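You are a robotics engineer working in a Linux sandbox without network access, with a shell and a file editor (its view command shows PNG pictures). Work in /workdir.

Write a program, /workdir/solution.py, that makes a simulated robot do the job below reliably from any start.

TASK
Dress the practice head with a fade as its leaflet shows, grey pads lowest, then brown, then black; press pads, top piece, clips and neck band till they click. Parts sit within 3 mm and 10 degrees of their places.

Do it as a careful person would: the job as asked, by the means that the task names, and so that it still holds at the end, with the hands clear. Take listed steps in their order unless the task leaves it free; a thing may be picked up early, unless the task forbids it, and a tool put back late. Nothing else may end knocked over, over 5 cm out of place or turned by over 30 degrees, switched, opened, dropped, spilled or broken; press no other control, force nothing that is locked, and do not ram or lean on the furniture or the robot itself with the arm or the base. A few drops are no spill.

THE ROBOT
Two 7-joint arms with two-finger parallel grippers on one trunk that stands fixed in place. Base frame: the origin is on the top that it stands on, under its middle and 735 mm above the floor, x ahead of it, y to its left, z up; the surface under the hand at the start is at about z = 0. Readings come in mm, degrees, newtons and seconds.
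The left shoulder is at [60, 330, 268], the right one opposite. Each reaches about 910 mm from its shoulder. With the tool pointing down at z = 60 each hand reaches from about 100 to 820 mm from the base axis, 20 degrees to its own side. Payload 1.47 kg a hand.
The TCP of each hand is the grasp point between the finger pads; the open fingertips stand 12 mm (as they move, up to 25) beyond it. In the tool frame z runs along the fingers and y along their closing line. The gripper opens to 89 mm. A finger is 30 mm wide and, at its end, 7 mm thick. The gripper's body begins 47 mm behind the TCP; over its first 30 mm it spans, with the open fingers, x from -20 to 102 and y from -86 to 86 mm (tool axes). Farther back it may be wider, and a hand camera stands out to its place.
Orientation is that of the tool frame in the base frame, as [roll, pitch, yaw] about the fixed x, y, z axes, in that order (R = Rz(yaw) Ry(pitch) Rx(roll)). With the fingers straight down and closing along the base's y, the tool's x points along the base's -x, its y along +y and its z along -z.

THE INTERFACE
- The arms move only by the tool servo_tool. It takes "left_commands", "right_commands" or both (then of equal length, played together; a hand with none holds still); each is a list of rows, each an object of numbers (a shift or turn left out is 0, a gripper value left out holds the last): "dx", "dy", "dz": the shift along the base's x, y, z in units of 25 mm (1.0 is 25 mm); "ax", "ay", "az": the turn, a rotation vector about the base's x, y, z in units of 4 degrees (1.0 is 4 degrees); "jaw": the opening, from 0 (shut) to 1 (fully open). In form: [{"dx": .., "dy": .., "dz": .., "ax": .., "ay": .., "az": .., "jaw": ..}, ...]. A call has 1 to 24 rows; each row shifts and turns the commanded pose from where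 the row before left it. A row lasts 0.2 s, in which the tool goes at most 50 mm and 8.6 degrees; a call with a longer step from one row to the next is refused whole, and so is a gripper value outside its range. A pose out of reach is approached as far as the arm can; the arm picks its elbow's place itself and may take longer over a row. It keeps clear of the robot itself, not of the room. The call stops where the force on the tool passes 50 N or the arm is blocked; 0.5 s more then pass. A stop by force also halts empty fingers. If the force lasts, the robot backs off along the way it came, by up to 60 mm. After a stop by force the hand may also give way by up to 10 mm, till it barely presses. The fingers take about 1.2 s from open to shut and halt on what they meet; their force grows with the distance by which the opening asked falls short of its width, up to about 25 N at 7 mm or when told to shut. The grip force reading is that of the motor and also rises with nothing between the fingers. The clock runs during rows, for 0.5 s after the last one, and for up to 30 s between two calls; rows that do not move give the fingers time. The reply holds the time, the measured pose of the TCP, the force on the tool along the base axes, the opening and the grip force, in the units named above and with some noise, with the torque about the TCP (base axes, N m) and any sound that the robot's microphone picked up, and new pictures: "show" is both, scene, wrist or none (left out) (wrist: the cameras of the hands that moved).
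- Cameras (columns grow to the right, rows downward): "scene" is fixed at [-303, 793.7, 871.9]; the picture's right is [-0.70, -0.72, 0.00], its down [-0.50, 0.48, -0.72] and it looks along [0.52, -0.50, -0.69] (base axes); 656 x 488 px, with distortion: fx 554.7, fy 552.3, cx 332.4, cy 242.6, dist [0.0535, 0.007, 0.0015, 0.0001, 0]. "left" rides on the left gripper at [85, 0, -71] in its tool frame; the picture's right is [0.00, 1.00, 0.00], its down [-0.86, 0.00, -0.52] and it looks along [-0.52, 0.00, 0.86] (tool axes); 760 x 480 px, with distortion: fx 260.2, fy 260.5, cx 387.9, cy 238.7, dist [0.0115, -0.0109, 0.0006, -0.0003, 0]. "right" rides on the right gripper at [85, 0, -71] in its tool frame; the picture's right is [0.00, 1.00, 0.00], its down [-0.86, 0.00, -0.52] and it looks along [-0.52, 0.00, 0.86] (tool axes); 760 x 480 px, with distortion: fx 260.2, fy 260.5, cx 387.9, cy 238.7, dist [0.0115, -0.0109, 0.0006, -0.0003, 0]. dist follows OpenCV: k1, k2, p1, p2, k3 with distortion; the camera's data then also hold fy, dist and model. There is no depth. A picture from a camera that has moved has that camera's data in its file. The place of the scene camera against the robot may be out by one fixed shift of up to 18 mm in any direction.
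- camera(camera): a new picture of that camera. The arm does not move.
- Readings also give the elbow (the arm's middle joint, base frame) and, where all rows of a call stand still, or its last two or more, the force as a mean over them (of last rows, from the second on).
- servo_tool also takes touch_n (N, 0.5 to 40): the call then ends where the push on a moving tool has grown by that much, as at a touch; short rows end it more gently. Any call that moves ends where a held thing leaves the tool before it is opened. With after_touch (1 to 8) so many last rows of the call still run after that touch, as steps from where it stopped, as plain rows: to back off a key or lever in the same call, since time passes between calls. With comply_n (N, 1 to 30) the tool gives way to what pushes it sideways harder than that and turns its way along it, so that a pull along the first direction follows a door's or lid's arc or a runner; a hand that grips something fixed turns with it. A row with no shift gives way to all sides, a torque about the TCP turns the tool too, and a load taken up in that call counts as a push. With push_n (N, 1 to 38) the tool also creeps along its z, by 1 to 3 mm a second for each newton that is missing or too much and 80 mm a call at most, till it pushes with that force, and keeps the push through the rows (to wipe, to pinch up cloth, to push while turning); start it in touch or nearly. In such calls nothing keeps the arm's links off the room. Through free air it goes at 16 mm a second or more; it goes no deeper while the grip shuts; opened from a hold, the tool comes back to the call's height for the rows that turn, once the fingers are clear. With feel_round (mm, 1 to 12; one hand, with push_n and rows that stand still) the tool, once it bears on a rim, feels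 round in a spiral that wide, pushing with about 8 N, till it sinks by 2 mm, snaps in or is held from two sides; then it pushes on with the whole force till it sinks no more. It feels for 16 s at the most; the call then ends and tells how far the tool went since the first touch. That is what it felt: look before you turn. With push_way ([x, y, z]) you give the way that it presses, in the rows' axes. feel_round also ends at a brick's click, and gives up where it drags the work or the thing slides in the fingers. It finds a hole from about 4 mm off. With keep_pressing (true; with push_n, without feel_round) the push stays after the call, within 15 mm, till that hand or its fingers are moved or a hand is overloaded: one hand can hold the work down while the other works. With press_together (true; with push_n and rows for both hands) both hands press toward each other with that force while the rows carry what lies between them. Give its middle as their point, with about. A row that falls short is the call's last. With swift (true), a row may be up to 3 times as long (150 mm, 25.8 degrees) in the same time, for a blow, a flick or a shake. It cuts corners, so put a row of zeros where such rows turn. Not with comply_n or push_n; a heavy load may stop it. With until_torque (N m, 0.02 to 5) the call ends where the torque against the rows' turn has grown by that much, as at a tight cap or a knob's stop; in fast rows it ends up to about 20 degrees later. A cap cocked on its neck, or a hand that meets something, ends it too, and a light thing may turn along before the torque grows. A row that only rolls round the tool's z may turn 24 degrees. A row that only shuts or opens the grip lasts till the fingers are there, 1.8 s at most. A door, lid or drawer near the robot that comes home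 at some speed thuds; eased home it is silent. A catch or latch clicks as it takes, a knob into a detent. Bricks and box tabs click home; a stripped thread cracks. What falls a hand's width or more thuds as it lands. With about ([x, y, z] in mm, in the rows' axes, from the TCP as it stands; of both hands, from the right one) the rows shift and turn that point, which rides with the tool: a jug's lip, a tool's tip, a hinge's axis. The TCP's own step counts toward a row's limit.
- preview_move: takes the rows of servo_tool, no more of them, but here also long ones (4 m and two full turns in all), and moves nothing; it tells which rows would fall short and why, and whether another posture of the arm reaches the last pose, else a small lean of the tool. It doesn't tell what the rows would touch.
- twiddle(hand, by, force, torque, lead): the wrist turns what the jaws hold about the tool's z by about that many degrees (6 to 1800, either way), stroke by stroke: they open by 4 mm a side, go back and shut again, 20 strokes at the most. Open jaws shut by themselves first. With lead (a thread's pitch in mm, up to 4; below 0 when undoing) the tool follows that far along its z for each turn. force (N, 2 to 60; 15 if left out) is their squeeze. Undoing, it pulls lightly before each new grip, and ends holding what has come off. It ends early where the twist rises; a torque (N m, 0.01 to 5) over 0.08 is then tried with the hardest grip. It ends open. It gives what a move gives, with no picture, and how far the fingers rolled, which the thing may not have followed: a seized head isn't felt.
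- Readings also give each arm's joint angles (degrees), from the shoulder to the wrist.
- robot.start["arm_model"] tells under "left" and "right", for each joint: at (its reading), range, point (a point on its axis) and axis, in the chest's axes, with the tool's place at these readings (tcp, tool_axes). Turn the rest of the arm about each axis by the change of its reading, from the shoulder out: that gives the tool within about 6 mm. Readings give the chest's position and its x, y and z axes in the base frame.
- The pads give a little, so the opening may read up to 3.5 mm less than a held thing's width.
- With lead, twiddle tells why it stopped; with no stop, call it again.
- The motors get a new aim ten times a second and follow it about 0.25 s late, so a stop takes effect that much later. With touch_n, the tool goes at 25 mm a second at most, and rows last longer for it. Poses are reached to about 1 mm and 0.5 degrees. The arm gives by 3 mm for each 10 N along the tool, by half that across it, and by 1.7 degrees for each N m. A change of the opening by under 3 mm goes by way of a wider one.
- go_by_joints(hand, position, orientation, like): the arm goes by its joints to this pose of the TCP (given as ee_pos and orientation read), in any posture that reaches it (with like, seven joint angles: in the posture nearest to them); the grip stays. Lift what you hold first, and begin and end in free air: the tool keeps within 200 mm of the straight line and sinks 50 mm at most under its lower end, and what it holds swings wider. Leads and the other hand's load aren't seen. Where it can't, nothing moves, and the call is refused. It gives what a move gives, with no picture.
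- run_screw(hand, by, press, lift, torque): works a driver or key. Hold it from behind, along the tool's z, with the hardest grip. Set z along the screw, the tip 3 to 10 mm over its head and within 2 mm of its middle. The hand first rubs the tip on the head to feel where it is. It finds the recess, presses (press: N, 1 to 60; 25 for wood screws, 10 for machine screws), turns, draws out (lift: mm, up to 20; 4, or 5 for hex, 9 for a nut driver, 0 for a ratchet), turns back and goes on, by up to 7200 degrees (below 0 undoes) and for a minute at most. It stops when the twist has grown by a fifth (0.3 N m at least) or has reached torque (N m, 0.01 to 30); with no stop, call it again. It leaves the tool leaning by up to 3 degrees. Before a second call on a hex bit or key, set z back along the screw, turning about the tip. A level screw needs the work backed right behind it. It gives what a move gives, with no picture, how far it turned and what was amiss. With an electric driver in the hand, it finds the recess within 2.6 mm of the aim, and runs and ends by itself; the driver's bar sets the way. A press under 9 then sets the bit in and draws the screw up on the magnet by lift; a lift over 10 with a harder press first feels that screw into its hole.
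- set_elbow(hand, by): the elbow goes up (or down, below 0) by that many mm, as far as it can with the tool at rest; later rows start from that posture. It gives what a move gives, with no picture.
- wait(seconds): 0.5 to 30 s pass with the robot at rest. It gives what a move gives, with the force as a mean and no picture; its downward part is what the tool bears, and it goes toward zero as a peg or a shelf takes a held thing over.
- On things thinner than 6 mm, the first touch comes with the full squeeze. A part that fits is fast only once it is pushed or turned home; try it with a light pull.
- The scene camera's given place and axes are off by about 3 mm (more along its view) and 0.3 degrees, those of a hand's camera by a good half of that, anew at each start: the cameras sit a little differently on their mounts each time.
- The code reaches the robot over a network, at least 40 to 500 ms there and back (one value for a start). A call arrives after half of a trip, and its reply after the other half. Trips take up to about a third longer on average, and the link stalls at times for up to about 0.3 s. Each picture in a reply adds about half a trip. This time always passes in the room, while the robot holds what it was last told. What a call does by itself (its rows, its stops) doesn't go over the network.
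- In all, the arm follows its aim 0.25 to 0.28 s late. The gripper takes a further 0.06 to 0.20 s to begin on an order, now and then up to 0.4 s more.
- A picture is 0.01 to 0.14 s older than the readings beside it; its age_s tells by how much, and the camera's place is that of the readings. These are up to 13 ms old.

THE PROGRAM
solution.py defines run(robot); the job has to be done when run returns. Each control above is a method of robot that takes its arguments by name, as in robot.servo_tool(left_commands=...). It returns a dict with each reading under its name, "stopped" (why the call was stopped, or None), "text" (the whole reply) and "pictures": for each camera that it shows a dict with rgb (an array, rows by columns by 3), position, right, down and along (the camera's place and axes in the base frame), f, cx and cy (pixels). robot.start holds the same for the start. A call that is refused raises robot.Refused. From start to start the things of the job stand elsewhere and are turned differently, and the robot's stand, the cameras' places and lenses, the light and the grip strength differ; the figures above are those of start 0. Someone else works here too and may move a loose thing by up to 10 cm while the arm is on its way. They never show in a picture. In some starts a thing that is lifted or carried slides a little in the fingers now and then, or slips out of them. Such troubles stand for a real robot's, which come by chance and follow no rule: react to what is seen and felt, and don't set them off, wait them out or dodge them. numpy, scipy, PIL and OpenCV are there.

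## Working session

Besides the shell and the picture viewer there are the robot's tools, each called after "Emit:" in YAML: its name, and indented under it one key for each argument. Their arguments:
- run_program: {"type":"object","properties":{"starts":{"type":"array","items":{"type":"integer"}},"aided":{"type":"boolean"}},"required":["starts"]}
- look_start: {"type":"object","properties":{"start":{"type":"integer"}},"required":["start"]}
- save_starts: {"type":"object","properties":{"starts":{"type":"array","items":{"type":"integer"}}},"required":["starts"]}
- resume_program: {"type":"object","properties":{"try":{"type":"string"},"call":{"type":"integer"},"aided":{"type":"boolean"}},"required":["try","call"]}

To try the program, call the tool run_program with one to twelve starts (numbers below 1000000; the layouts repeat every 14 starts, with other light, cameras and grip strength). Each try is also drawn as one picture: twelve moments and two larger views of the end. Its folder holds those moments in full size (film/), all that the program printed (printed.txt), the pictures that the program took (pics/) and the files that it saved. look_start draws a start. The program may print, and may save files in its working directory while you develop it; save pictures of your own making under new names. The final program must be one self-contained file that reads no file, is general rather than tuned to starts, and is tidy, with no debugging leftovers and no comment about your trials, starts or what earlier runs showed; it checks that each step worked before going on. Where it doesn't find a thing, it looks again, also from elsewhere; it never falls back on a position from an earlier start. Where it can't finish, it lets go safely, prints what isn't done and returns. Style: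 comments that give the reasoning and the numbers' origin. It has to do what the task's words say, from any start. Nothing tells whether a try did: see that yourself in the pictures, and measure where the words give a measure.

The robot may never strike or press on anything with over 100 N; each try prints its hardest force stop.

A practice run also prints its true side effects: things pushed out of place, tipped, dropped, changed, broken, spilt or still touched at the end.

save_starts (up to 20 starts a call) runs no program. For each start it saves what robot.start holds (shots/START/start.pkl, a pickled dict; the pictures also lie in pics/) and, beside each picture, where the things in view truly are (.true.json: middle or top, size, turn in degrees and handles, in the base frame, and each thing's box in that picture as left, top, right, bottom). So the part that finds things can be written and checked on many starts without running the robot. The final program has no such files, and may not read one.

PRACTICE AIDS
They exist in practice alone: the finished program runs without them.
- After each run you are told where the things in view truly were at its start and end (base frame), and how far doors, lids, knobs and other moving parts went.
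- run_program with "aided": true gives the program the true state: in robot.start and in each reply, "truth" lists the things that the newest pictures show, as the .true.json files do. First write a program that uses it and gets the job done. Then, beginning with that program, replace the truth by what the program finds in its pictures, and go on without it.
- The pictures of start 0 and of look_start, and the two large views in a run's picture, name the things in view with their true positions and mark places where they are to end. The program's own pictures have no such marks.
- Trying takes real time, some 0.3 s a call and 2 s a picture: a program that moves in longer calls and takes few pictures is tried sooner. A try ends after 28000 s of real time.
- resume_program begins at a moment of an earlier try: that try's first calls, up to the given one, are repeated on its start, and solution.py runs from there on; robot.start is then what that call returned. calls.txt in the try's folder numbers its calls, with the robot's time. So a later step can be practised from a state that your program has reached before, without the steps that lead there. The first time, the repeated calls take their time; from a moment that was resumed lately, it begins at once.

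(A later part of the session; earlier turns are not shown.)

```bash
cd /workdir && cat prog/10_* prog/20_* prog/25_* prog/30_*
```

```text
"""Dress the practice head: nine hair pads, the top piece, two claw clips and the neck band.

The hand cameras find the head by its studs and the parts by their outlines. Each part is then
picked up, looked at in the fingers, carried along a path checked against the head, the leaflet
and the robot itself, and pressed on till the microphone hears it snap.

Lengths are in mm, angles in degrees, forces in N; a pose is a 4 x 4 matrix in the base frame.
"""
import collections
import functools
import itertools
import re

import cv2
import numpy as np
from scipy.ndimage import gaussian_filter1d
from scipy.spatial.transform import Rotation

norm = np.linalg.norm
HANDS = ("left", "right")


# ------------------------------------------------------------------------------------ geometry

def shift(x=0.0, y=0.0, z=0.0):
    pose = np.eye(4)
    pose[:3, 3] = x, y, z
    return pose


def turn(axis, degrees):
    """The turn about "x", "y" or "z"; an array of angles gives an array of poses."""
    angle = np.radians(degrees)
    i, j = {"x": (1, 2), "y": (2, 0), "z": (0, 1)}[axis]
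    pose = np.zeros(np.shape(angle) + (4, 4)) + np.eye(4)
    pose[..., i, i] = pose[..., j, j] = np.cos(angle)
    pose[..., j, i] = np.sin(angle)
    pose[..., i, j] = -np.sin(angle)
    return pose


def nudge(six):
    """The pose of a shift and a rotation vector."""
    pose = shift(*six[:3])
    pose[:3, :3] = cv2.Rodrigues(np.radians(np.asarray(six[3:6], float)))[0]
    return pose


def six_of(pose):
    return np.r_[pose[:3, 3], Rotation.from_matrix(pose[:3, :3]).as_rotvec(degrees=True)]


def inverse(pose):
    return np.linalg.inv(pose)


def carry(pose, points):
    return np.asarray(points, float) @ pose[:3, :3].T + pose[:3, 3]


def apart(a, b):
    """The distance and the angle between two poses."""
    six = six_of(inverse(a) @ b)
    return norm(six[:3]), norm(six[3:])


def heading(pose):
    return np.degrees(np.arctan2(pose[1, 0], pose[0, 0]))


def box(xs, ys, zs):
    return np.array(list(itertools.product(xs, ys, zs)), float)


def box_distance(points, low, high):
    """Signed distance from an axis-parallel box."""
    out = np.maximum(np.subtract(low, points), np.subtract(points, high))
    return norm(np.maximum(out, 0), axis=-1) + np.minimum(out.max(-1), 0)


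def rod_distance(points, a, b):
    """Distance from the line segment a-b."""
    a, way = np.asarray(a, float), np.subtract(b, a)
    along = np.clip((points - a) @ way / (way @ way), 0, 1)
    return norm(points - a - along[..., None] * way, axis=-1)


DOWN = turn("y", 180)  # the tool's axes with the fingers straight down


# -------------------------------------------------------------------------------------- shapes
# The kit's dimensions, measured by triangulation. A shape is an array of convex pieces of eight
# corners each.

# The head's frame lies on the table under the middle of the skull, x toward the crown. The skull
# is a ball, bowed forward on a neck that is bolted to the table.
SKULL_RADIUS = 89.0
SKULL = shift(z=134.0) @ turn("y", 68.0)  # z runs from the neck to the crown
ROWS = {"grey": -26.5, "brown": 0.0, "black": 27.0}  # the studs' latitudes
COLUMNS = (37.6, 0.0, -37.6)  # and longitudes
CROWN = 63.7  # the latitude of the top piece's stud


def on_skull(latitude, longitude, radius=SKULL_RADIUS):
    """A frame on the skull: z outward, y toward the crown."""
    return (SKULL @ turn("z", -90 - longitude) @ turn("x", 90 - latitude) @ shift(z=radius))


STUD_FRAMES = [on_skull(lat, lon) for lat in ROWS.values() for lon in COLUMNS] + [on_skull(CROWN, 0)]
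STUD = box((-5.6, 5.6), (-5.6, 5.6), (-0.8, 6.4))

# The leaflet stands like a tent. Its frame lies in the middle of its front edge, x to the back.
LEAFLET_FACE = (140.0, 210.0, 265.0)  # the face's upper left corner
LEAFLET_DEPTH = 193.0
# The workplace in the head's frame: the table's edges, and where another job's things begin.
TABLE_X, TABLE_LEFT, NEXT_JOB = (-445.0, 345.0), 608.0, -590.0

OPEN = 89.0  # the fingers' widest gap


def tip_length(gap):
    """How far the fingertips stand beyond the TCP: they swing on 55 mm links, from 12 mm when
    open to 25 mm at a gap of 18."""
    return np.sqrt(55.0 ** 2 - (gap / 2 - 9) ** 2) - 30.0


def gripper_pieces(gap):
    """What the hand camera sees of its own gripper, in the tool frame."""
    tip, inner = tip_length(gap), gap / 2
    pieces = [box((-30, 33), (-54, 54), (-66, -46))]
    for side in (-1, 1):
        pieces += [box((-16, 16), side * np.array([inner, inner + 7.5]), (tip - 40, tip)),
                   box((-9, 9), side * np.array([inner + 5, inner + 13]), (tip - 44, tip - 9)),
                   box((-15, 15), side * np.array([inner, inner + 20]), (tip - 62, tip - 37)),
                   box((-12, 12), side * np.array([inner + 8, inner + 48]), (tip - 76, tip - 48))]
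    return np.array(pieces)


def cells(lattice):
    """The convex pieces between the rows and columns of a two-layer lattice of points."""
    rows, columns = lattice.shape[:2]
    return np.array([lattice[i:i + 2, j:j + 2].reshape(8, 3)
                     for i in range(rows - 1) for j in range(columns - 1)])


def shell(directions, thickness, flare):
    """A patch of hair that lies on the skull in these directions from its middle; its top is
    its underside, raised and scaled by `flare`."""
    under = directions / norm(directions, axis=-1, keepdims=True) * 90.5 - [0, 0, SKULL_RADIUS]
    return cells(np.stack([under, under * flare + [0, 0, thickness]], 2))


def direction(latitude, longitude, stud):
    """A direction from the skull's middle, in the frame of the middle stud at latitude `stud`."""
    return carry(inverse(on_skull(stud, 0, 0)), on_skull(latitude, longitude, 1)[:3, 3])


def pad_pieces(colour, thickness, flare):
    """A pad fills its cell of the studs' grid, with straight edges from corner to corner."""
    row = ROWS[colour]
    lower, upper = (np.linspace(direction(row + lat, 18, row), direction(row + lat, -18, row), 7)
                    for lat in (-12.5, 12.5))
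    return shell(np.linspace(lower, upper, 5), thickness, flare)


TUFTS = {"orange": shift(-20.3, -0.4, 32.7), "pink": shift(20.3, -0.4, 32.7)}  # the clips' places


def top_pieces():
    corners = np.array([direction(42.8, lon, CROWN) for lon in (55.9, 17.9, -17.9, -55.9)])
    back = np.array([np.interp(np.linspace(0, 3, 10), range(4), c) for c in corners.T]).T
    front = np.linspace([-0.357, 0.592, 0.723], [0.357, 0.592, 0.723], 10)
    tufts = [carry(tuft, box((-4.5, 4.5), (-16, 16), (-22, -1))) for tuft in TUFTS.values()]
    return np.concatenate([shell(np.linspace(back, front, 8), 9.5, (1.11, 1.095, 0.8)), tufts])


def clip_pieces():
    pieces = [box((-8.4, 8.4), (-20.7, 20.7), (0, 2.3))]
    for side in (-1, 1):
        wing, teeth = side * np.array([4.4, 6.4]), side * np.array([5.9, 8.4])
        pieces.append(np.r_[box(wing, (-17, 17), [2.3]), box(wing, (-10, 10), [16])])
        pieces += [box(teeth, (y - 2.2, y + 2.2), (-12.6, 0)) for y in np.linspace(-18, 18, 5)]
    return np.array(pieces)


def band_pieces():
    angle = np.radians(np.linspace(-94.3, 94.3, 17))[:, None, None]
    radius, y = np.array([47.8, 52.6]), np.array([[-12.6], [12.6]])
    return cells(np.stack(np.broadcast_arrays(radius * np.sin(angle), y,
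                                              radius * np.cos(angle) - 48), -1))


class Grasp:
    """A way to hold a part: the fingers come down the z of the frame `spot` till their tips are
    level with it, and close on `width`. The hand is turned by `yaw` about that z and leans by
    `lean` about its closing line. It may come `askew`: the closing fingers then turn the part."""

    def __init__(self, width, spot, yaw, lean, mounts=False, askew=0):
        self.width, self.spot, self.yaw, self.lean, self.askew = width, spot, yaw, lean, askew
        self.squaring = spot @ turn("z", askew) @ inverse(spot)
        self.cost = 0.6 * abs(lean) + abs(askew)
        self.mounts = mounts  # False: good only to move the part across the table
        # A leaning finger holds with its lower corner, so that is brought nearer to the spot.
        pivot = np.clip(0.4 * lean, -9, 9)
        dip = (15 - abs(pivot)) * abs(np.sin(np.radians(lean)))
        self.tool = (spot @ shift(z=dip) @ turn("z", yaw) @ turn("y", lean)
                     @ shift(x=-pivot) @ DOWN @ shift(z=-tip_length(width)))
        self.opening = np.clip(width + 14 + 0.7 * abs(askew), 28, OPEN)


def grasps(width, spot, closing, mounting_lean=-1):
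    """All grasps that close along one of a spot's axes, "x" or "y"."""
    return [Grasp(width, spot, yaw + 90 * (closing == "x"), lean, abs(lean) <= mounting_lean)
            for lean in (0, 12, -12, 24, -24, 36, -36, 50) for yaw in (0, 180)]


class Kind:
    """A kind of part. Its frame lies where it meets its stud or tuft: z outward, y toward the
    crown. On the table it rests tilted by `tilt` about its x."""

    def __init__(self, name, pieces, tilt, symmetric, ways):
        self.name, self.pieces, self.symmetric, self.grasps = name, pieces, symmetric, ways
        self.colour = "black" if name == "top" else name
        self.title = {"top": "top piece", "band": "neck band"}.get(
            name, name + (" pad" if name in ROWS else " clip"))
        self.lying = shift(z=-carry(turn("x", tilt), pieces)[..., 2].min()) @ turn("x", tilt)
        self.low, self.high = pieces.min((0, 1)), pieces.max((0, 1))
        self.middle = (self.low + self.high) / 2
        self.upright, self.turned = self, np.eye(4)
        # For the planner: one 10 mm ball for each 16 mm cube that holds the middle of a piece.
        middles = pieces.mean(1)
        cube = np.unique(np.round(middles / 16), axis=0, return_inverse=True)[1].ravel()
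        self.balls = np.array([[*middles[cube == k].mean(0), 10] for k in range(cube.max() + 1)])

    def makeshifts(self):
        """Many more grasps, for a part that lies where none of the usual ones fits."""
        return [Grasp(usual.width, usual.spot, usual.yaw, lean, askew=askew)
                for usual in self.grasps if usual.lean == 0
                for lean in range(-60, 67, 6) for askew in (0, 12, -12, 24, -24)]

    def balls_at(self, pose):
        return np.c_[carry(pose, self.balls[:, :3]), self.balls[:, 3]]

    def lying_at(self, place, yaw):
        """The part's pose when it lies on the table with its middle over a place."""
        pose = turn("z", yaw) @ self.lying
        return shift(*(place[:2] - carry(pose, self.middle)[:2])) @ pose

    def overturned(self, turned, tilt, symmetric, ways):
        """The kind as it may lie after a fall, in a frame whose z is up again."""
        other = Kind(self.name, carry(turned, self.pieces), tilt, symmetric, ways)
        other.upright, other.turned = self, turned
        other.colour += " back" * (self.colour in ROWS)
        return other


# Pads are put on held across their rows, where only the thinner row below is in the fingers'
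# way: the tips stay about level with that row's top. Likewise the band's stay above the neck.
KINDS = {kind.name: kind for kind in (
    Kind("grey", pad_pieces("grey", 9.3, (1.03, 1.025, 1.35)), 1.3, False,
         grasps(43, shift(0, -2, -1), "y", 36) + grasps(58, shift(0, -2, -1.5), "x")),
    Kind("brown", pad_pieces("brown", 13.2, (1.08, 1.07, 1.1)), 0, True,
         grasps(47, shift(z=7), "y", 12) + grasps(47, shift(), "y") + grasps(63, shift(z=-1), "x")),
    Kind("black", pad_pieces("black", 15.3, (1.145, 1.065, 1.05)), -1.3, False,
         grasps(48.5, shift(0, 2, 10.5), "y", 0) + grasps(48.5, shift(0, 2, 1), "y")
         + grasps(62, shift(y=2), "x")),
    Kind("top", top_pieces(), 6.4, False, grasps(50, shift(z=17), "x", 36)),
    *(Kind(name, clip_pieces(), 0, True,
           grasps(17, shift(z=-5), "x", 36) + grasps(42, shift(z=-6), "y")) for name in TUFTS),
    Kind("band", band_pieces(), 0, True,
         grasps(26, shift(z=0.5), "y", 12) + grasps(26, shift(z=-8), "y")))}
NECK = on_skull(0, 0, 48.5) @ shift(y=-108.3)  # the band's place


def overturned_kinds():
    """The parts on their backs, and the clips and the band on their sides too."""
    def across(width, spots):
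        return [grasp for spot in spots for grasp in grasps(width, spot, "y")]

    over = turn("y", 180)
    for name in ROWS:
        pad = KINDS[name]
        spot = shift(0, pad.middle[1], 3 - pad.high[2])
        yield pad.overturned(over, 0, pad.symmetric, grasps(pad.grasps[0].width, spot, "y")
                             + grasps(pad.grasps[-1].width, spot, "x"))
    # The top piece stands on its tufts or tips onto its front. It is too wide for the fingers, so
    # they take it by a side of its rim.
    rims = [over @ shift(z=-SKULL_RADIUS) @ turn("z", side) @ turn("x", -25) @ shift(z=95.5)
            @ turn("x", -90) for side in (-90, 90)]
    for tilt in (0, -38):
        yield KINDS["top"].overturned(over, tilt, False, across(20, rims))
    for name in TUFTS:
        yield KINDS[name].overturned(over, 0, True, across(42, [shift(z=-6)]))
        yield KINDS[name].overturned(turn("y", 90), 0, False, across(42, [shift(-3, 0, -5)]))
    # The band is taken off its middle, which is left for the other hand.
    sides = [shift(0, 48, -8) @ turn("z", side) @ shift(y=-50.2) for side in (-60, 60)]
    yield KINDS["band"].overturned(turn("x", 90), 0, False, across(7, sides))
    yield KINDS["band"].overturned(over, 0, True, across(26, [shift(38, 0, 5)]))


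OVERTURNED = list(overturned_kinds())


# ------------------------------------------------------------------------------------ pictures

# A hand camera in its tool frame, from the robot's data; columns: right, down, along, place.
MOUNT = np.array([[0, -0.856, -0.517, 85], [1, 0, 0, 0], [0, -0.517, 0.856, -71], [0, 0, 0, 1.0]])


class View:
    """A picture with its camera; `skew` is how the camera truly sits against its given place."""

    def __init__(self, picture, skew=np.eye(4), gap=None, arms=None):
        self.rgb = np.asarray(picture["rgb"], np.float32)
        self.focal = np.array([picture["f"], picture.get("fy", picture["f"])])
        self.middle = np.array([picture["cx"], picture["cy"]])
        self.dist = np.array(picture.get("dist", np.zeros(5)), float)
        self.given = shift(*picture["position"])
        axes = np.column_stack([picture["right"], picture["down"], picture["along"]])
        self.given[:3, :3] = Rotation.from_matrix(axes).as_matrix()
        self.pose = self.given @ skew
        self.tool = self.given @ inverse(MOUNT)
        self.gap, self.arms = gap, arms  # the fingers' opening, and balls round the arms

    @property
    def place(self):
        return self.pose[:3, 3]

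    def tones(self):
        """Log lightness, warmth (red over blue) and rose (both over green): a change of the light
        only adds a constant to each."""
        mix = np.float32([[1 / 3, 1, 0.5], [1 / 3, 0, -1], [1 / 3, -1, 0.5]])
        return np.log(self.rgb + 12) @ mix

    def slope(self):
        """How fast the tones change at each pixel."""
        tones = blur(self.tones, 0.5) * np.float32([1, 0.7, 1])
        return norm(np.gradient(tones, axis=(0, 1)), axis=(0, 3))

    def detail(self):
        """The lightness without its shading and without most of the camera's grain."""
        return blur(self.tones[..., 0], 0.6) - blur(self.tones[..., 0], 1.6)

    def project(self, points, pose=None):
        local = carry(inverse(self.pose if pose is None else pose), points)
        # Points behind the camera or far off its axis are kept outside the picture: the
        # distortion polynomial would fold them back into it.
        xy = local[..., :2] / np.maximum(local[..., 2:], 1e-3)
        xy = xy / np.maximum(1, norm(xy, axis=-1, keepdims=True) / 2.0)
        x, y = xy[..., 0], xy[..., 1]
        k1, k2, p1, p2, k3 = self.dist
        rr = x * x + y * y
        radial = 1 + rr * (k1 + rr * (k2 + rr * k3))
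        bent = np.stack([x * radial + 2 * p1 * x * y + p2 * (rr + 2 * x * x),
                         y * radial + 2 * p2 * x * y + p1 * (rr + 2 * y * y)], -1)
        return bent * self.focal + self.middle

    def rays(self, pixels):
        """The unit directions in which these pixels look."""
        flat = (np.asarray(pixels, float).reshape(-1, 1, 2) - self.middle) / self.focal
        flat = cv2.undistortPoints(flat, np.eye(3), self.dist)[:, 0]
        ways = np.c_[flat, np.ones(len(flat))] @ self.pose[:3, :3].T
        return ways / norm(ways, axis=1, keepdims=True)

    def at_height(self, pixel, height):
        way = self.rays(pixel)[0]
        return self.place + way * (height - self.place[2]) / way[2]

    def shadow(self, pieces, grow=0):
        """The mask of the pixels that these convex pieces cover."""
        mask = np.zeros(self.rgb.shape[:2], np.uint8)
        for piece in pieces:
            if carry(inverse(self.pose), piece)[:, 2].max() > 0:
                hull = cv2.convexHull(np.round(self.project(piece)).astype(np.int32))
                cv2.fillConvexPoly(mask, hull, 1)
        return cv2.dilate(mask, disc(grow)) if grow else mask

    def own_hand(self, grow=3):
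        """The pixels that the camera's own gripper covers."""
        pieces = [] if self.gap is None else carry(self.tool, gripper_pieces(self.gap))
        return self.shadow(pieces, grow)


def disc(radius):
    return cv2.getStructuringElement(cv2.MORPH_ELLIPSE, (2 * radius + 1,) * 2)


def blur(image, sigma):
    return cv2.GaussianBlur(image, (0, 0), sigma)


def sample(image, pixels, outside=0):
    pixels = np.asarray(pixels, np.float32)
    return cv2.remap(image, pixels[..., 0], pixels[..., 1], cv2.INTER_LINEAR,
                     borderValue=(outside,) * 3)


class Grid:
    """A map of a level rectangle: rows run along the base's x, columns along its y."""

    def __init__(self, low, high, step):
        self.low, self.step = np.array(low, float), step
        self.xy = np.stack(np.meshgrid(np.arange(low[0], high[0], step),
                                       np.arange(low[1], high[1], step), indexing="ij"), -1)
        self.shape = self.xy.shape[:2]

    def at(self, height):
        return np.dstack([self.xy, np.full(self.shape, float(height))])
```

```bash
cd /workdir && cat prog/35_* prog/40_* prog/60_* prog/65_*
```

```text
# ---------------------------------------------------------------------------- fitting outlines

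def outline(view, pieces, pose, spacing=2.0):
    """Points along the silhouette of a shape that stands at a pose, in the shape's own frame,
    with the outward normals there in the picture."""
    flat = view.project(carry(pose, pieces))
    origin, far = flat.min((0, 1)) - 3, flat.max((0, 1)) + 3
    zoom = min(4.0, 1500 / (far - origin).max())
    mask = np.zeros(np.ceil((far - origin) * zoom).astype(int)[::-1], np.uint8)
    edges = []
    for index, corners in enumerate(flat):
        hull = cv2.convexHull(corners.astype(np.float32), returnPoints=False).ravel()
        cv2.fillConvexPoly(mask, np.round((corners[hull] - origin) * zoom).astype(np.int32), 1)
        edges.append(np.c_[np.full(len(hull), index), hull, np.roll(hull, -1)])
    piece, a, b = np.concatenate(edges).T
    way = flat[piece, b] - flat[piece, a]
    ends = np.cumsum(norm(way, axis=1))
    marks = np.arange(spacing / 2, ends[-1], spacing)
    edge = np.searchsorted(ends, marks)
    piece, a, b, way = piece[edge], a[edge], b[edge], way[edge]
    length = norm(way, axis=1, keepdims=True)
    share = 1 - (ends[edge] - marks)[:, None] / length
    normals = way[:, ::-1] * [1, -1] / length
    # A piece's edge belongs to the silhouette where no other piece lies just outside it.
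    beyond = np.round((flat[piece, a] + share * way - origin) * zoom + 1.8 * normals).astype(int)
    free = mask[beyond[:, 1], beyond[:, 0]] == 0
    points = pieces[piece, a] * (1 - share) + pieces[piece, b] * share
    return points[free], normals[free]


def profiles(image, pixels, normals, reach):
    """The picture along each normal, from inside to outside, in quarter pixels."""
    steps = np.arange(-reach, reach + 0.01, 0.25)
    return steps, sample(image, pixels[:, None] + normals[:, None] * steps[:, None], np.nan)


def steepest_fall(image, pixels, normals, reach, least):
    """Where along each normal the picture falls most; NaN if by under `least` per pixel."""
    steps, values = profiles(image, pixels, normals, reach)
    fall = -4 * gaussian_filter1d(values, 2, axis=1, order=1, mode="nearest")
    at = np.nan_to_num(fall).argmax(1)
    return np.where((fall.max(1) > least) & (abs(steps[at]) < reach - 0.6), steps[at], np.nan)


def outermost_edge(slope, pixels, normals, reach):
    """Where along each normal the outermost sharp edge lies. Hair is full of edges and the table
    has none; a shadow's border is told apart by being as steep 2 px farther out."""
    steps, values = profiles(slope, pixels, normals, reach + 1.5)
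    values = gaussian_filter1d(values, 1.5, axis=1, mode="nearest")
    here = values[:, 1:-8]
    jump = here - values[:, 9:]
    peak = ((here >= values[:, :-9]) & (here > values[:, 2:-7])
            & (jump > np.maximum(0.03, 0.3 * jump.max(1, keepdims=True))))
    return np.where(peak.any(1), np.where(peak, steps[1:-8], -np.inf).max(1), np.nan)


class Edges:
    """Points of a shape, each with the edge in a picture that it should fall on."""

    def __init__(self, view, pose, points, normals, find):
        pixels = view.project(carry(pose, points))
        offsets = find(pixels, normals) if len(points) else np.zeros(0)
        found = np.isfinite(offsets)
        self.view, self.sought = view, len(points)
        self.points, self.normals = points[found], normals[found]
        self.pixels = (pixels + normals * offsets[:, None])[found]

    def misses(self, pose, camera=None):
        """How many pixels the points lie outside their edges, with the shape at this pose."""
        pixels = self.view.project(carry(pose, self.points), camera)
        return ((pixels - self.pixels) * self.normals).sum(1)


def adjust(misses, values, spread, softness):
    """Robust Gauss-Newton steps. `spread` is how far each value is expected to be from zero;
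    misses of more than `softness` pixels count less and less."""
    spread = np.maximum(spread, 1e-4)
    for _ in range(3):
        now = misses(values)
        slopes = np.array([misses(values + step) - now for step in 0.01 * np.eye(len(values))])
        slopes /= 0.01
        weighed = slopes / (softness ** 2 + now ** 2)
        values = values - np.linalg.solve(weighed @ slopes.T + np.diag(spread ** -2.0),
                                          weighed @ now + values / spread ** 2)
    return values


# ---------------------------------------------------------------------------- finding the head

def spot_head(views):
    """The head's pose to a few mm, or None: the place and heading at which the most studs fall
    on white spots in tan skin."""
    grid = Grid((0, -900), (900, 900), 2.0)
    tops = np.array([carry(frame, [0, 0, 5.0]) for frame in STUD_FRAMES[:9]])
    layers = np.zeros((len(tops),) + grid.shape, np.float32)
    for view in views:
        for layer, top in zip(layers, tops):
            flat = sample(blur(view.rgb, 0.7), view.project(grid.at(top[2])))
            red, blue = flat[..., 0] + 8, flat[..., 2] + 8
            # Opening with a disc wider than a stud (11 mm) leaves the skin round it.
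            whiter = cv2.morphologyEx(blue / red, cv2.MORPH_TOPHAT, disc(5))
            lighter = cv2.morphologyEx(np.log(blue), cv2.MORPH_TOPHAT, disc(5))
            skin = blue / red - whiter < 0.8
            spot = np.clip(whiter / 0.25, 0, 1) * np.clip(lighter / 0.4, 0, 1) * skin
            np.maximum(layer, blur(spot.astype(np.float32), 1.5), out=layer)
    best = (0.5, None)  # a wrong pose can put up to a third of them on spots
    for yaw in range(-180, 180, 3):
        steps = np.round(carry(turn("z", yaw), tops)[:, :2] / grid.step).astype(int)
        votes = sum(np.roll(layer, -step, (0, 1)) for layer, step in zip(layers, steps))
        cell = np.unravel_index(votes.argmax(), grid.shape)
        if votes[cell] / len(tops) > best[0]:
            best = (votes[cell] / len(tops), shift(*grid.xy[cell]) @ turn("z", yaw))
    return best[1]


def measure_head(views, head):
    """Fit the studs' edges in one hand's views from several sides. That gives the head's pose
    and the camera's skew together, and the share of the edges that fit within a pixel."""
    # The head stands level on the table; the camera's spread is that given for the robot.
    spread = np.array([5, 5, 0.4, 0.02, 0.02, 5, 1.7, 1.7, 2.5, 0.2, 0.2, 0.2])
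    values = np.zeros(12)
    for reach in (5, 4, 3, 3):
        pose, edges = head @ nudge(values), []
        for view in views:
            view.pose = view.given @ nudge(values[6:])
            eye = carry(inverse(pose), view.place)
            studs = [carry(frame, STUD) for frame in STUD_FRAMES
                     if frame[:3, 2] @ (eye - frame[:3, 3]) > 0.5 * norm(eye - frame[:3, 3])]
            pale = view.rgb[..., 2] - view.rgb[..., 0]  # white on tan, whatever the shading
            if studs:
                edges.append(Edges(view, pose, *outline(view, np.array(studs), pose),
                                   lambda at, normals: steepest_fall(pale, at, normals, reach, 5)))

        def misses(trial):
            return np.concatenate([e.misses(head @ nudge(trial), e.view.given @ nudge(trial[6:]))
                                   for e in edges])

        values = adjust(misses, values, spread, reach / 5)
    share = (abs(misses(values)) < 1).sum() / sum(e.sought for e in edges)
    return head @ nudge(values), nudge(values[6:]), share


def spot_leaflet(views, head):
    """The pose at which the leaflet's white margin stands out most from what lies round it."""
    grid = Grid(head[:2, 3] - [600, 850], head[:2, 3] + [600, 850], 4.0)
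    depth, half, height = LEAFLET_FACE
    # Pairs of points just inside and outside the rim, as (share of the way up the face, y).
    pairs = [((up, side * (half - 6)), (up, side * (half + 8)))
             for up in (0.2, 0.4, 0.6, 0.8) for side in (-1, 1)]
    pairs += [((inner, y), (outer, y)) for inner, outer in ((0.02, -0.03), (0.98, 1.03))
              for y in np.linspace(10 - half, half - 10, 5)]
    maps = {}
    for view in views:
        white = np.where(view.own_hand(), np.nan, np.log(view.rgb.min(2) + 10))
        for up in {point[0] for pair in pairs for point in pair}:
            maps.setdefault(up, []).append(sample(white, view.project(grid.at(up * height)), np.nan))

    def seen_at(point, yaw):
        step = carry(turn("z", yaw), [point[0] * depth, point[1], 0])[:2] / grid.step
        return np.roll(maps[point[0]], -np.round(step).astype(int), (1, 2))

    ours = carry(inverse(head), grid.at(0))[..., 1] > NEXT_JOB  # that job has a leaflet too
    best = (-np.inf, None)
    for yaw in heading(head) + np.arange(-60, 61, 2):
        votes = ours * sum(np.nansum(np.clip(seen_at(a, yaw) - seen_at(b, yaw), -0.3, 0.6), 0)
                           for a, b in pairs)
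        cell = np.unravel_index(votes.argmax(), grid.shape)
        if votes[cell] > best[0]:
            best = (votes[cell], shift(*grid.xy[cell]) @ turn("z", yaw))
    return best[1]


# ---------------------------------------------------------------------------------- kinematics

# Link lengths, as in robot.start["arm_model"]: shoulder to elbow, elbow to wrist, wrist to TCP.
UPPER_ARM = np.array([52.5, 0, 293.0])
FOREARM = np.array([-77.5, 0, 342.5])
WRIST = np.array([-76.0, 0, 247.0])

# Balls that cover the arm: link, centre in that link's frame, radius. Link 0 is the column.
ARM_BALLS = np.array([
    (0, 0, 0, -268, 66), (0, 0, 0, -225, 52), (0, 0, 0, -185, 52), (0, 0, 0, -145, 52),
    (0, -68, 0, -238, 28), (0, 0, 0, -100, 54), (0, 0, 0, -50, 58), (1, 0, -20, 0, 58),
    (2, 0, 60, 0, 56), (2, 0, 62, 50, 54), (2, 0, 58, 100, 54), (2, 0, 0, 115, 50),
    (2, 0, 0, 165, 48), (3, 0, 0, 215, 48), (3, 15, 10, 260, 52), (3, 52, 20, 293, 56),
    (4, 0, -55, 0, 54), (4, -40, -55, 45, 52), (4, -75, -48, 88, 52), (4, -77, 0, 100, 48),
    (4, -77, 0, 150, 46), (5, 0, 0, -140, 46), (5, 20, 0, -95, 44), (5, 20, 20, -50, 44),
    (5, 0, 35, 0, 44), (6, 0, -35, 0, 48), (6, -40, -20, 0, 52), (6, -76, 0, -10, 44),
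    (6, -76, 0, 35, 44), (6, -76, 0, 75, 44)], float)
BALL_LINK = ARM_BALLS[:, 0].astype(int)


def hand_balls(gap):
    """Balls that cover the gripper and its camera in the tool frame, the last 20 mm of the
    fingers left out: those go where the work is."""
    tip, inner = tip_length(gap), gap / 2
    balls = [(86, 0, -86, 24), (55, 0, -105, 16), (-40, 0, -100, 26)]
    for side in (-1, 1):
        balls += [(0, 14 * side, -135, 38), (3, 20 * side, -100, 36), (5, 26 * side, -70, 29),
                  (0, (inner + 30) * side, tip - 77, 16), (0, (inner + 17) * side, tip - 56, 17),
                  (0, (inner + 2) * side, tip - 36, 17)]
    return np.array(balls, float)


def wrap(degrees):
    return (degrees + 180) % 360 - 180


class Arm:
    """One arm's geometry. The left arm is the right one's mirror image, so its odd joints read
    the other way round; joint angles are kept here with the right arm's signs."""

    def __init__(self, start, hand):
        model = start["arm_model"][hand]
        odd = np.sign(model["axis"][0][2])
        self.sign = np.array([odd, 1, odd, 1, odd, 1, odd])
        self.base = shift(*np.add(start["chest position"], model["point"][0]))
        self.low, self.high = np.array(model["range"]).T
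        self.cover = np.c_[ARM_BALLS[:, 1:4] * [1, odd, 1], np.ones(len(ARM_BALLS))]

    def frames(self, joints):
        """The frames of the column, the six links and the tool, for each row of joint angles."""
        q = np.atleast_2d(joints).T
        steps = (turn("z", q[0]), turn("y", q[1]), turn("z", q[2]),
                 shift(*UPPER_ARM) @ turn("y", q[3]), shift(*FOREARM) @ turn("z", q[4]),
                 turn("y", q[5]), shift(*WRIST) @ turn("z", q[6] + 180))
        first = np.broadcast_to(self.base, steps[0].shape)
        return np.stack(list(itertools.accumulate(steps, np.matmul, initial=first)), 1)

    def balls(self, joints, on_tool):
        """Centres and radii of the arm's balls, followed by those given in the tool frame."""
        frames = self.frames(joints)
        arm = (frames[:, BALL_LINK, :3] @ self.cover[..., None])[..., 0]
        hand = on_tool[:, :3] @ frames[:, 7, :3, :3].transpose(0, 2, 1) + frames[:, 7, None, :3, 3]
        return np.concatenate([arm, hand], 1), np.r_[ARM_BALLS[:, 4], on_tool[:, 3]]

    def slack(self, joints):
        """How far the tightest joint is from its end."""
        return np.minimum(joints - self.low, self.high - joints).min(-1)

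    def postures(self, pose):
        """The postures that reach a pose. With the last joint fixed the wrist's place is known
        and the other six follow in closed form, so that joint is swept."""
        q7 = np.repeat(np.arange(-172.0, 173, 2), 2)
        link6 = pose @ turn("z", -q7 - 180) @ shift(*-WRIST)
        reach = link6[:, :3, 3] - self.base[:3, 3]
        upper, fore = norm(UPPER_ARM), norm(FOREARM)
        with np.errstate(invalid="ignore"):
            bend = np.arccos(((reach ** 2).sum(1) - upper ** 2 - fore ** 2) / (2 * upper * fore))
            q4 = np.degrees(bend + np.arcsin(UPPER_ARM[0] / upper) - np.arcsin(FOREARM[0] / fore))
            in4 = FOREARM + turn("y", -q4)[:, :3, :3] @ UPPER_ARM
            in6 = np.einsum("nij,ni->nj", link6[:, :3, :3], reach)
            spread = np.arccos(in4[:, 2] / np.hypot(in6[:, 0], in6[:, 2]))
        q6 = np.degrees(np.arctan2(-in6[:, 0], in6[:, 2]) + spread * np.resize([1, -1], len(q7)))
        in5 = np.einsum("nij,nj->ni", turn("y", q6)[:, :3, :3], in6)
        q5 = np.degrees(np.arctan2(0, in4[:, 0]) - np.arctan2(in5[:, 1], in5[:, 0]))
        link3 = link6 @ turn("y", -q6) @ turn("z", -q5) @ turn("y", -q4)
        q1 = np.degrees(np.arctan2(link3[:, 1, 2], link3[:, 0, 2]))
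        q2 = np.degrees(np.arccos(np.clip(link3[:, 2, 2], -1, 1)))
        q3 = np.degrees(np.arctan2(link3[:, 2, 1], -link3[:, 2, 0]))
        joints = wrap(np.r_[np.c_[q1, q2, q3, q4, q5, q6, q7],
                            np.c_[q1 + 180, -q2, q3 + 180, q4, q5, q6, q7]])
        return joints[self.slack(joints) > 3]

    def follow(self, joints, poses):
        """The postures that the arm passes when the tool goes through these nearby poses with
        the least joint motion, for several first postures at once. NaN: it can't follow."""
        joints, passed = np.atleast_2d(joints).copy(), []
        for pose in poses:
            for _ in range(3):
                frames = self.frames(joints)
                tool = frames[:, 7]
                axes = np.stack([frames[:, j + 1, :3, 2 - j % 2] for j in range(7)], 1)
                levers = tool[:, None, :3, 3] - frames[:, 1:, :3, 3]
                jacobian = np.concatenate([np.cross(axes, levers) / 300, axes], -1)
                twist = np.cross(tool[:, :3, :3], pose[:3, :3], axis=-2).sum(-1) / 2
                error = np.c_[(pose[:3, 3] - tool[:, :3, 3]) / 300, twist]
                gram = jacobian.transpose(0, 2, 1) @ jacobian + 1e-4 * np.eye(6)
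                joints += np.degrees(jacobian @ np.linalg.solve(gram, error[..., None]))[..., 0]
            passed.append(np.where(norm(error, axis=1, keepdims=True) < 0.002, joints, np.nan))
        return np.stack(passed, 1)


# ------------------------------------------------------------------------------------ the room

class Part:
    """A loose part and where it was last seen."""

    def __init__(self, kind, pose, trust=0.0):
        self.kind, self.pose = kind, pose
        self.overlap = -1.0  # of its silhouette with its colour, 0.7 to 0.9 for a true part
        self.fit = 0.0  # the share of its outline that lay on edges
        self.lead = 0.0  # by how much that was more than with the part turned end for end
        self.trust = trust  # all that, together with how near and how fully it was seen
        self.measured_by = None  # the hand that has had a close look at it

    @property
    def place(self):
        return carry(self.pose, self.kind.middle)

    @property
    def pieces(self):
        return carry(self.pose, self.kind.pieces)

    def distance(self, points):
        return box_distance(carry(inverse(self.pose), points), self.kind.low, self.kind.high)


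def head_distance(points):
    """Distance from the head with its hair and its stand, for points in the head's frame."""
    skull = carry(inverse(SKULL), points)
    ear = np.stack([points[..., 0], abs(points[..., 1]), points[..., 2]], -1)
    return np.min([
        norm(skull, axis=-1) - SKULL_RADIUS,
        np.maximum(norm(skull - [0, 0, 9], axis=-1) - 103, skull[..., 0] + 30),  # pads
        np.maximum(norm(skull, axis=-1) - 103, 76 - skull @ [-0.26, 0, 0.97]),  # top piece
        norm(skull - [25, 0, -45], axis=-1) - 62,  # jaw
        np.maximum(rod_distance(skull, (0, 0, 0), (0, 0, -140)) - 50, -137 - skull[..., 2]),  # neck
        rod_distance(ear, (0, 82, 100), (28, 80, 112)) - 20,
        rod_distance(points, (-147, 0, 0), (-147, 0, 88)) - 13,  # post
        box_distance(points, (-178, -52, 0), (-93, 52, 9))], 0)  # foot plate


def leaflet_distance(points):
    depth, half, height = LEAFLET_FACE
    face = (points[..., 2] * depth - points[..., 0] * height) / np.hypot(depth, height)
    return np.maximum(face, box_distance(points, (0, -half, 0), (LEAFLET_DEPTH, half, height)))


def mast_distance(points):
    """Distance from the robot's camera mast: its foot, sloping plate, pole and top."""
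    plate = carry(turn("y", -14) @ shift(-73, 0, -109), points)
    return np.min([rod_distance(points, (0, 0, 0), (0, 0, 60)) - 52,
                   box_distance(plate, (-215, -28, -26), (3, 28, 3)),
                   rod_distance(points, (-10, 0, 120), (-230, 0, 1000)) - 25,
                   rod_distance(points, (-230, 0, 900), (-100, 0, 900)) - 110], 0)


class Room:
    """What the arms have to keep clear of, apart from the table and each other."""

    def __init__(self):
        self.head = self.leaflet = None
        self.parts = []
        self.fallen = {}  # where a part of a kind was lost; only such kinds may lie overturned
        self.unchecked = []  # those of these places that haven't been looked at since
        self.snaps = 0  # how many were heard in all
        self.fast = 0  # how many parts are latched on the head

    def listen(self, reply):
        """A part snaps as it latches and pops as it comes loose."""
        sounds = " ".join(re.findall(r"heard: (.*)", reply.get("text", "")))
        snaps = len(re.findall(r"snap|click", sounds))
        self.snaps += snaps
        self.fast += snaps - sounds.count("pop")

    def lose(self, kind, place):
        self.fallen[kind.name] = place * [1, 1, 0]
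        self.unchecked.append(self.fallen[kind.name])

    def inside(self, points):
        """How far points lie inside the edges of our stretch of the table."""
        x, y, _ = np.moveaxis(carry(inverse(self.head), points), -1, 0)
        return np.min([x - TABLE_X[0], TABLE_X[1] - x, y - NEXT_JOB, TABLE_LEFT - y], 0)

    def fixed_distance(self, points):
        gaps = [mast_distance(points)]
        if self.head is not None:
            local = carry(inverse(self.head), points)
            gaps += [head_distance(local), TABLE_X[1] + 10 - local[..., 0],  # the wall
                     box_distance(local, (100, -2000, 0), (400, NEXT_JOB, 280)),
                     box_distance(local, (-250, -2000, 0), (400, NEXT_JOB - 20, 70))]
        if self.leaflet is not None:
            gaps.append(leaflet_distance(carry(inverse(self.leaflet), points)) - 3)
        else:
            gaps.append(points[..., 2] - LEAFLET_FACE[2] + 300 * (points[..., 0] < 160))
        return np.min(gaps, 0)

    def distance(self, points, ignore=None):
        """`ignore` is what the hand works on: a loose part, or "head" for its tufts and clips."""
        gaps = self.fixed_distance(points)
        if self.head is not None and ignore != "head":
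            crown = carry(inverse(self.head @ STUD_FRAMES[-1]), points)
            gaps = np.minimum(gaps, box_distance(crown, (-29, -26, 0), (29, 16, 45)))
        low = points[..., 2] < 150
        others = [part.distance(points[low]) for part in self.parts if part is not ignore]
        gaps[low] = np.min([gaps[low], *others], 0)
        return gaps
```

```bash
cd /workdir && cat prog/70_*
```

```text
# -------------------------------------------------------------------------------------- moving

class Trouble(Exception):
    """A step didn't work; the job looks again and goes on from what it finds."""


class OutOfReach(Trouble):
    """No plan was found; the next one is made with less caution."""


class GiveUp(Exception):
    """The job can't be finished."""


# The robot stops by itself before a hand, its fingertips taken as 18 mm balls, enters these balls
# round its columns (sounded out with preview_move).
KEEP_OUT = np.array([(60, y, z, radius) for y in (-330, 330)
                     for z, radius in ((65, 78), (164, 68), (255, 69))], float)

Station = collections.namedtuple("Station", "joints merit")  # a merit of 0 leaves nothing to wish


def tip_balls(gap):
    """Balls that cover the last 20 mm of the fingers."""
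    tip, inner = tip_length(gap), gap / 2
    return np.array([(x, (inner + r) * side, tip - back, r) for side in (-1, 1)
                     for x, back, r in ((-5, 4, 4), (5, 4, 4), (-8, 15, 7), (8, 15, 7))])


def leg(a, b):
    """Postures every 2 degrees along the straight way between two."""
    return np.linspace(a, b, int(abs(b - a).max() / 2) + 2)


class Planner:
    """Chooses one arm's postures and ways."""

    MARGIN = 18.0  # kept on the way: it covers the balls' fit and the arm's lag
    OWN_MARGIN = 8.0  # by this much the robot's idea of its own size may differ from ours

    def __init__(self, start, name, room):
        self.name, self.room, self.arm = name, room, Arm(start, name)
        self.other = None
        self.hold = None  # what it holds
        self.joints = np.array(start[name + "_joint angles"]) * self.arm.sign
        self.gap = float(start[name + "_finger_gap"])
        # At rest the arm is folded and points outward, off the work.
        self.rest = np.array([115 * np.sign(self.arm.base[1, 3]), -20, 0, 115, 0, 85, 0.0])
        self.random = np.random.default_rng(0)
        self.trail = collections.deque(maxlen=4)  # the last stops, the newest first
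        self.daring = False
        self.barred = []  # tool poses that have failed, so that something else is tried next

    def dare(self, daring):
        """Forget what has failed. If `daring`, leave it to the robot to keep clear of itself, and
        carry parts up to the table's edge."""
        self.barred, self.daring = [], daring

    def load(self):
        """Balls round the fingertips and what they hold, in the tool frame."""
        held = [self.hold.kind.balls_at(self.hold.pose)] if self.hold else []
        return np.concatenate([tip_balls(self.gap), *held])

    def clearance(self, joints, gap, load=(), ignore=None, other=None):
        """The least distance from anything, for each posture. `load` are more balls on the tool;
        `other` is the other arm's posture, its rest if left out."""
        fingers = [(0, side * gap / 2, tip_length(gap) - 10, 18) for side in (-1, 1)]
        on_tool = np.r_[hand_balls(gap), np.reshape(load, (-1, 4)), fingers]
        centres, radii = self.arm.balls(joints, on_tool)
        link = np.r_[BALL_LINK, np.full(len(on_tool) - 2, 7), 8, 8]
        theirs, their_radii = self.other.arm.balls(
            self.other.rest if other is None else other,
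            np.r_[hand_balls(self.other.gap), self.other.load()])

        def between(mine, places, sizes):
            a = centres[:, mine]
            square = ((a ** 2).sum(-1)[:, :, None] + (places ** 2).sum(-1)[:, None]
                      - 2 * a @ places.transpose(0, 2, 1))
            return (np.sqrt(abs(square)) - radii[mine, None] - sizes).min((1, 2))

        moving, upper = (2 <= link) & (link <= 7), (link == 2) | (link == 3)
        room = np.minimum(self.room.distance(centres[:, moving], ignore), centres[:, moving, 2])
        wrist = len(ARM_BALLS)  # beyond it the arms may come close, to pass a part
        own = np.min([between(moving, theirs[:, :wrist], their_radii[:wrist]) - 10,
                      between(link >= 4, KEEP_OUT[None, :, :3], KEEP_OUT[:, 3]),
                      between(link == 5, centres[:, link == 2], radii[link == 2]) - 7], 0)
        own -= self.OWN_MARGIN * (-0.5 if self.daring else 1)
        return np.min([(room - radii[moving]).min(1), own,
                       between(moving, theirs[:, wrist:], their_radii[wrist:]),
                       between(link >= 6, centres[:, upper], radii[upper])], 0)

    def station(self, poses, gap, ignore=None, other=None):
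        """The best posture at the last of these poses for working at the first, or None."""
        if any(np.less(apart(pose, bar), (15, 5)).all() for bar in self.barred for pose in poses):
            return None
        starts = self.arm.postures(poses[0])
        if len(starts):
            starts = starts[self.clearance(starts, gap, (), ignore, other) > 0]
        if not len(starts):
            return None
        ways = self.arm.follow(starts[::1 + len(starts) // 60], poses)
        ways = ways[np.isfinite(ways).all((1, 2))]
        if not len(ways):
            return None
        clear = self.clearance(ways.reshape(-1, 7), gap, (), ignore, other).reshape(len(ways), -1)
        slack = self.arm.slack(ways).min(1)
        # A stretched elbow or wrist makes the joints race; a low elbow drifts into things.
        stretch = np.minimum(ways[..., 3] - 30, abs(ways[..., 5])).min(1)
        elbow, wrist = self.arm.frames(ways[:, 0])[:, 4:6, 2, 3].T
        merit = (np.minimum(clear.min(1), 20) + 0.3 * np.minimum(clear[:, -1], 50)
                 + 0.4 * np.minimum(slack, 30) + 0.3 * np.minimum(stretch, 20) + elbow / 50 - 64)
        # A flipped wrist, an arm wound round its column or one that lies on its side is a long way
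        # from all other postures.
        wound = abs(ways[:, 0, 0] + ways[:, 0, 2])
        merit -= (10 * (ways[:, 0, 5] < 0) + np.maximum(wound - 130, 0) / 4
                  + np.maximum(wrist - elbow - 70, 0) / 5)
        merit -= np.maximum(ways[..., 3].max(1) - 150, 0)  # the robot shuns a tightly folded arm
        merit[(clear.min(1) < 0) | (slack < 5)] = -np.inf
        best = np.argmax(merit - abs(ways[:, -1] - self.joints).max(1) / 40)
        return Station(ways[best, -1], merit[best]) if np.isfinite(merit[best]) else None

    def passable(self, ends):
        """The test of whether postures may be passed on the way between these two."""
        load = self.load()

        def room_at(joints):
            space = self.clearance(joints, self.gap, load, other=self.other.joints)
            return space, self.hold and self.room.inside(self.arm.frames(joints)[:, 7, :3, 3])

        end_space, end_inside = room_at(ends)
        # A part is carried well inside the table's edges, never over the floor.
        border = self.hold and min(*(end_inside - 15), 0 if self.daring else 140)

        def free(joints):
            space, inside = room_at(joints)
            # The ends may be tighter than the margin, so it builds up away from them.
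            wanted = end_space - 1 + abs(joints[:, None] - ends).max(-1) / 2
            clear = space >= np.minimum(wanted.min(1), self.MARGIN)
            return clear & (inside > border) if self.hold else clear

        return free

    def stops(self, ends, free):
        """Postures to try on the way between two, the shortest detours first."""
        for spread in (12, 25, 40, 60, 80, 80, 100, 100):
            stops = (ends[0] + self.random.random((3000, 1)) * (ends[1] - ends[0])
                     + self.random.normal(0, spread, (3000, 7)))
            # With the tool pointing up or the elbow low, the robot may choose another posture.
            frames = self.arm.frames(stops)
            elbows, tools = frames[:, 4, 2, 3], frames[:, 7]
            plain = (tools[:, 2, 2] < -0.3) & (elbows > np.maximum(tools[:, 2, 3], 420))
            plain &= (self.arm.slack(stops) > 8) & (stops[:, 3] < 155)
            stops = np.r_[stops[plain][:200], [self.rest]]
            yield from sorted(stops[free(stops)], key=lambda at: norm(at - ends, axis=1).sum())[:50]
            if spread > 40:  # a tight corner is best left the way it was entered
                yield from self.trail

    def route(self, goal):
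        """Postures from here to the goal between which the joints can go straight, if any."""
        ends = np.array([self.joints, goal])
        free = self.passable(ends)

        def open_leg(a, b):
            return free(leg(a, b)[::6]).all() and free(leg(a, b)).all()

        def shortened(first, *rest):
            far = max(i for i, stop in enumerate(rest) if i == 0 or open_leg(first, stop))
            return [rest[far]] + (shortened(*rest[far:]) if rest[far + 1:] else [])

        def grow(tree, stop):
            """Lead one of a tree's ways toward a stop. Gives that way if it gets there."""
            way = tree[0]
            if not open_leg(way[-1], stop):
                way = min(tree, key=lambda known: norm(known[-1] - stop))
                passed = leg(way[-1], stop)
                blocked = np.flatnonzero(~free(passed))
                if len(blocked):
                    if blocked[0] > 6:
                        tree.append(way + [passed[blocked[0] - 3]])
                    return None
            tree.append(way + [stop])
            return way

        if open_leg(*ends):
            return [goal]
        trees = [[[ends[0]]], [[ends[1]]]]  # ways grow from both ends till they meet
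        for stop in self.stops(ends, free):
            there, back = (grow(tree, stop) for tree in trees)
            if there and back:
                return shortened(*there, stop, *back[::-1])
        print("  NO ROUTE", ends.round().tolist())  #DEV
        return []

    def direct(self, goal):
        """Whether go_by_joints may take the straight way there: it wants the tool within 200 mm
        of the straight line and 50 mm at most under its lower end."""
        tools = self.arm.frames(leg(self.joints, goal))[:, 7, :3, 3]
        bow = norm(tools - np.linspace(tools[0], tools[-1], len(tools)), axis=1).max()
        return bow < 170 and tools[[0, -1], 2].min() - tools[:, 2].min() < 35


class Hand(Planner):
    """One arm with its gripper and camera."""

    def __init__(self, robot, name, room):
        super().__init__(robot.start, name, room)
        self.robot = robot
        self.skew = np.eye(4)  # how the camera truly sits
        self.head = None  # the head's pose as this hand measured it
        # The TCP's reading and the camera's place differ by a steady millimetre; everything is
        # measured with the camera, so its frame is used.
        tool = View(robot.start["pictures"][name]).tool
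        self.bias = tool[:3, 3] - robot.start[name + "_ee_pos"]
        self.read(robot.start)
        self.aim = self.pose  # the pose last commanded
        self.stopped, self.text = None, ""

    def read(self, reply):
        place, angles, joints, self.force, self.gap = (
            np.float64(reply[f"{self.name}_{what}"])
            for what in ("ee_pos", "orientation", "joint angles", "ft_force", "finger_gap"))
        self.pose = shift(*(place + self.bias))
        self.pose[:3, :3] = Rotation.from_euler("xyz", angles, degrees=True).as_matrix()
        self.joints = joints * self.arm.sign
        self.time = reply.get("time")  #DEV

    def note(self, reply):
        self.stopped, self.text = reply.get("stopped"), reply.get("text", "")
        self.read(reply)
        self.other.read(reply)
        self.room.listen(reply)

    def servo(self, rows, **options):
        self.note(self.robot.servo_tool(**{self.name + "_commands": rows}, **options))

    def move(self, *stages, gap=None, hold=0, **options):
        """Straight lines through stages of (pose, mm per row). True if it got to the end."""
        rows, aims = [], [self.aim]
        for pose, pace in stages:
            first = aims[-1]
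            way = pose[:3, 3] - first[:3, 3]
            twist = six_of(pose @ inverse(first))[3:]
            count = int(max(1, np.ceil(norm(way) / pace), np.ceil(norm(twist) / 6)))
            row = dict(zip(("dx", "dy", "dz", "ax", "ay", "az"),
                           (np.r_[way / 25, twist / 4] / count).tolist()))
            rows += [row if gap is None else {**row, "jaw": gap / OPEN}] * count
            aims.append(pose)
        rows += [{"dx": 0.0}] * hold
        for first in range(0, len(rows), 24):
            self.servo(rows[first:first + 24], **options)
            if "out of reach" in self.text:
                self.barred.append(aims[-1])
            if self.stopped or "out of reach" in self.text:
                self.aim = self.pose
                if "row's line" in self.text:  # after a touch the aim stays on the line
                    way = way / norm(way)
                    self.aim = shift(*way * (way @ (self.pose - aims[-1])[:3, 3])) @ aims[-1]
                return False
        self.aim = aims[-1]
        return True

    def grip(self, gap):
        self.servo([{"jaw": float(np.clip(gap / OPEN, 0, 1))}])

    def close_on(self, grasp):
        """Shut the fingers. True if they halt at the grasp's width, give or take their padding."""
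        self.grip(0)
        if abs(self.gap - grasp.width) > 2: print("  gap", self.gap, grasp.width)  #DEV
        return abs(self.gap - grasp.width) < 4 + abs(grasp.askew) / 2

    def let_go(self, gap):
        self.grip(gap)
        self.hold = None

    def check_hold(self):
        """The fingers shut fully once their part has slipped out."""
        if self.hold and (self.gap < 3 or "left the tool" in self.text):
            kind, self.hold = self.hold.kind, None
            self.room.lose(kind, self.pose[:3, 3])
            print("  lost at", self.pose[:3, 3], self.gap, "t", self.time)  #DEV
            raise Trouble(f"the {kind.title} slipped out of the fingers")

    def back_off(self, *stages):
        """A move into free air, taken up again if it is stopped."""
        if not self.move(*stages):
            self.move(stages[-1])

    def feel_round(self, way):
        """Press gently and circle till the part finds its seat."""
        self.servo([{"dx": 0.0}] * 3, push_n=12, feel_round=5, push_way=way.tolist())
        self.aim = self.pose

    def travel(self, goal, alone=True):
        """Go to a posture by a free way. With `alone`, the other arm makes room first."""
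        if alone:
            self.other.park()
        pose = self.arm.frames(goal)[0, 7]
        for _ in range(4):
            stops = self.route(goal)
            for stop in stops:
                self.trail.appendleft(self.joints)
                if not self.go(stop):
                    break
            if max(apart(self.aim, pose)) < 1:
                return
            if not stops:
                break
        self.barred.append(pose)
        raise Trouble(f"the {self.name} arm found no way")

    def go(self, goal, halvings=3):
        """One leg by the joints, in halves if it is too long for one call. False if it is refused
        or ends with the elbow elsewhere: the way on has to be planned anew then."""
        if self.direct(goal):
            pose = self.arm.frames(goal)[0, 7]
            angles = Rotation.from_matrix(pose[:3, :3]).as_euler("xyz", degrees=True)
            try:
                self.note(self.robot.go_by_joints(
                    hand=self.name, position=(pose[:3, 3] - self.bias).tolist(),
                    orientation=angles.tolist(), like=(goal * self.arm.sign).tolist()))
            except self.robot.Refused:
                pass
            else:
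                self.aim = self.pose if self.stopped else pose
                self.check_hold()
                if self.stopped:
                    raise Trouble(f"the {self.name} arm stopped: {self.stopped}")
                elbows = self.arm.frames([self.joints, goal])[:, 4, :3, 3]
                if norm(elbows[0] - elbows[1]) > 25: print("POSTURE", self.joints, goal)  #DEV
                return norm(elbows[0] - elbows[1]) < 25
        return (halvings > 0 and self.go((self.joints + goal) / 2, halvings - 1)
                and self.go(goal, halvings - 1))

    def park(self):
        if apart(self.pose, self.arm.frames(self.rest)[0, 7])[0] > 20:
            self.travel(self.rest, alone=False)

    def look(self):
        reply = self.robot.camera(camera=self.name)
        self.room.listen(reply)
        return self.view_of(reply)

    def view_of(self, reply):
        """This hand's picture in a reply, with balls round what it may show of the arms."""
        own, other = (hand.arm.balls(hand.joints, hand_balls(hand.gap)) for hand in (self, self.other))
        arms = np.r_[np.c_[own[0][0], own[1]][:np.sum(BALL_LINK < 6)], np.c_[other[0][0], other[1]]]
        view = View(reply["pictures"][self.name], self.skew, self.gap, arms)  #DEV
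        return self.robot.keep(self, view, reply)  #DEV
        return View(reply["pictures"][self.name], self.skew, self.gap, arms)
```

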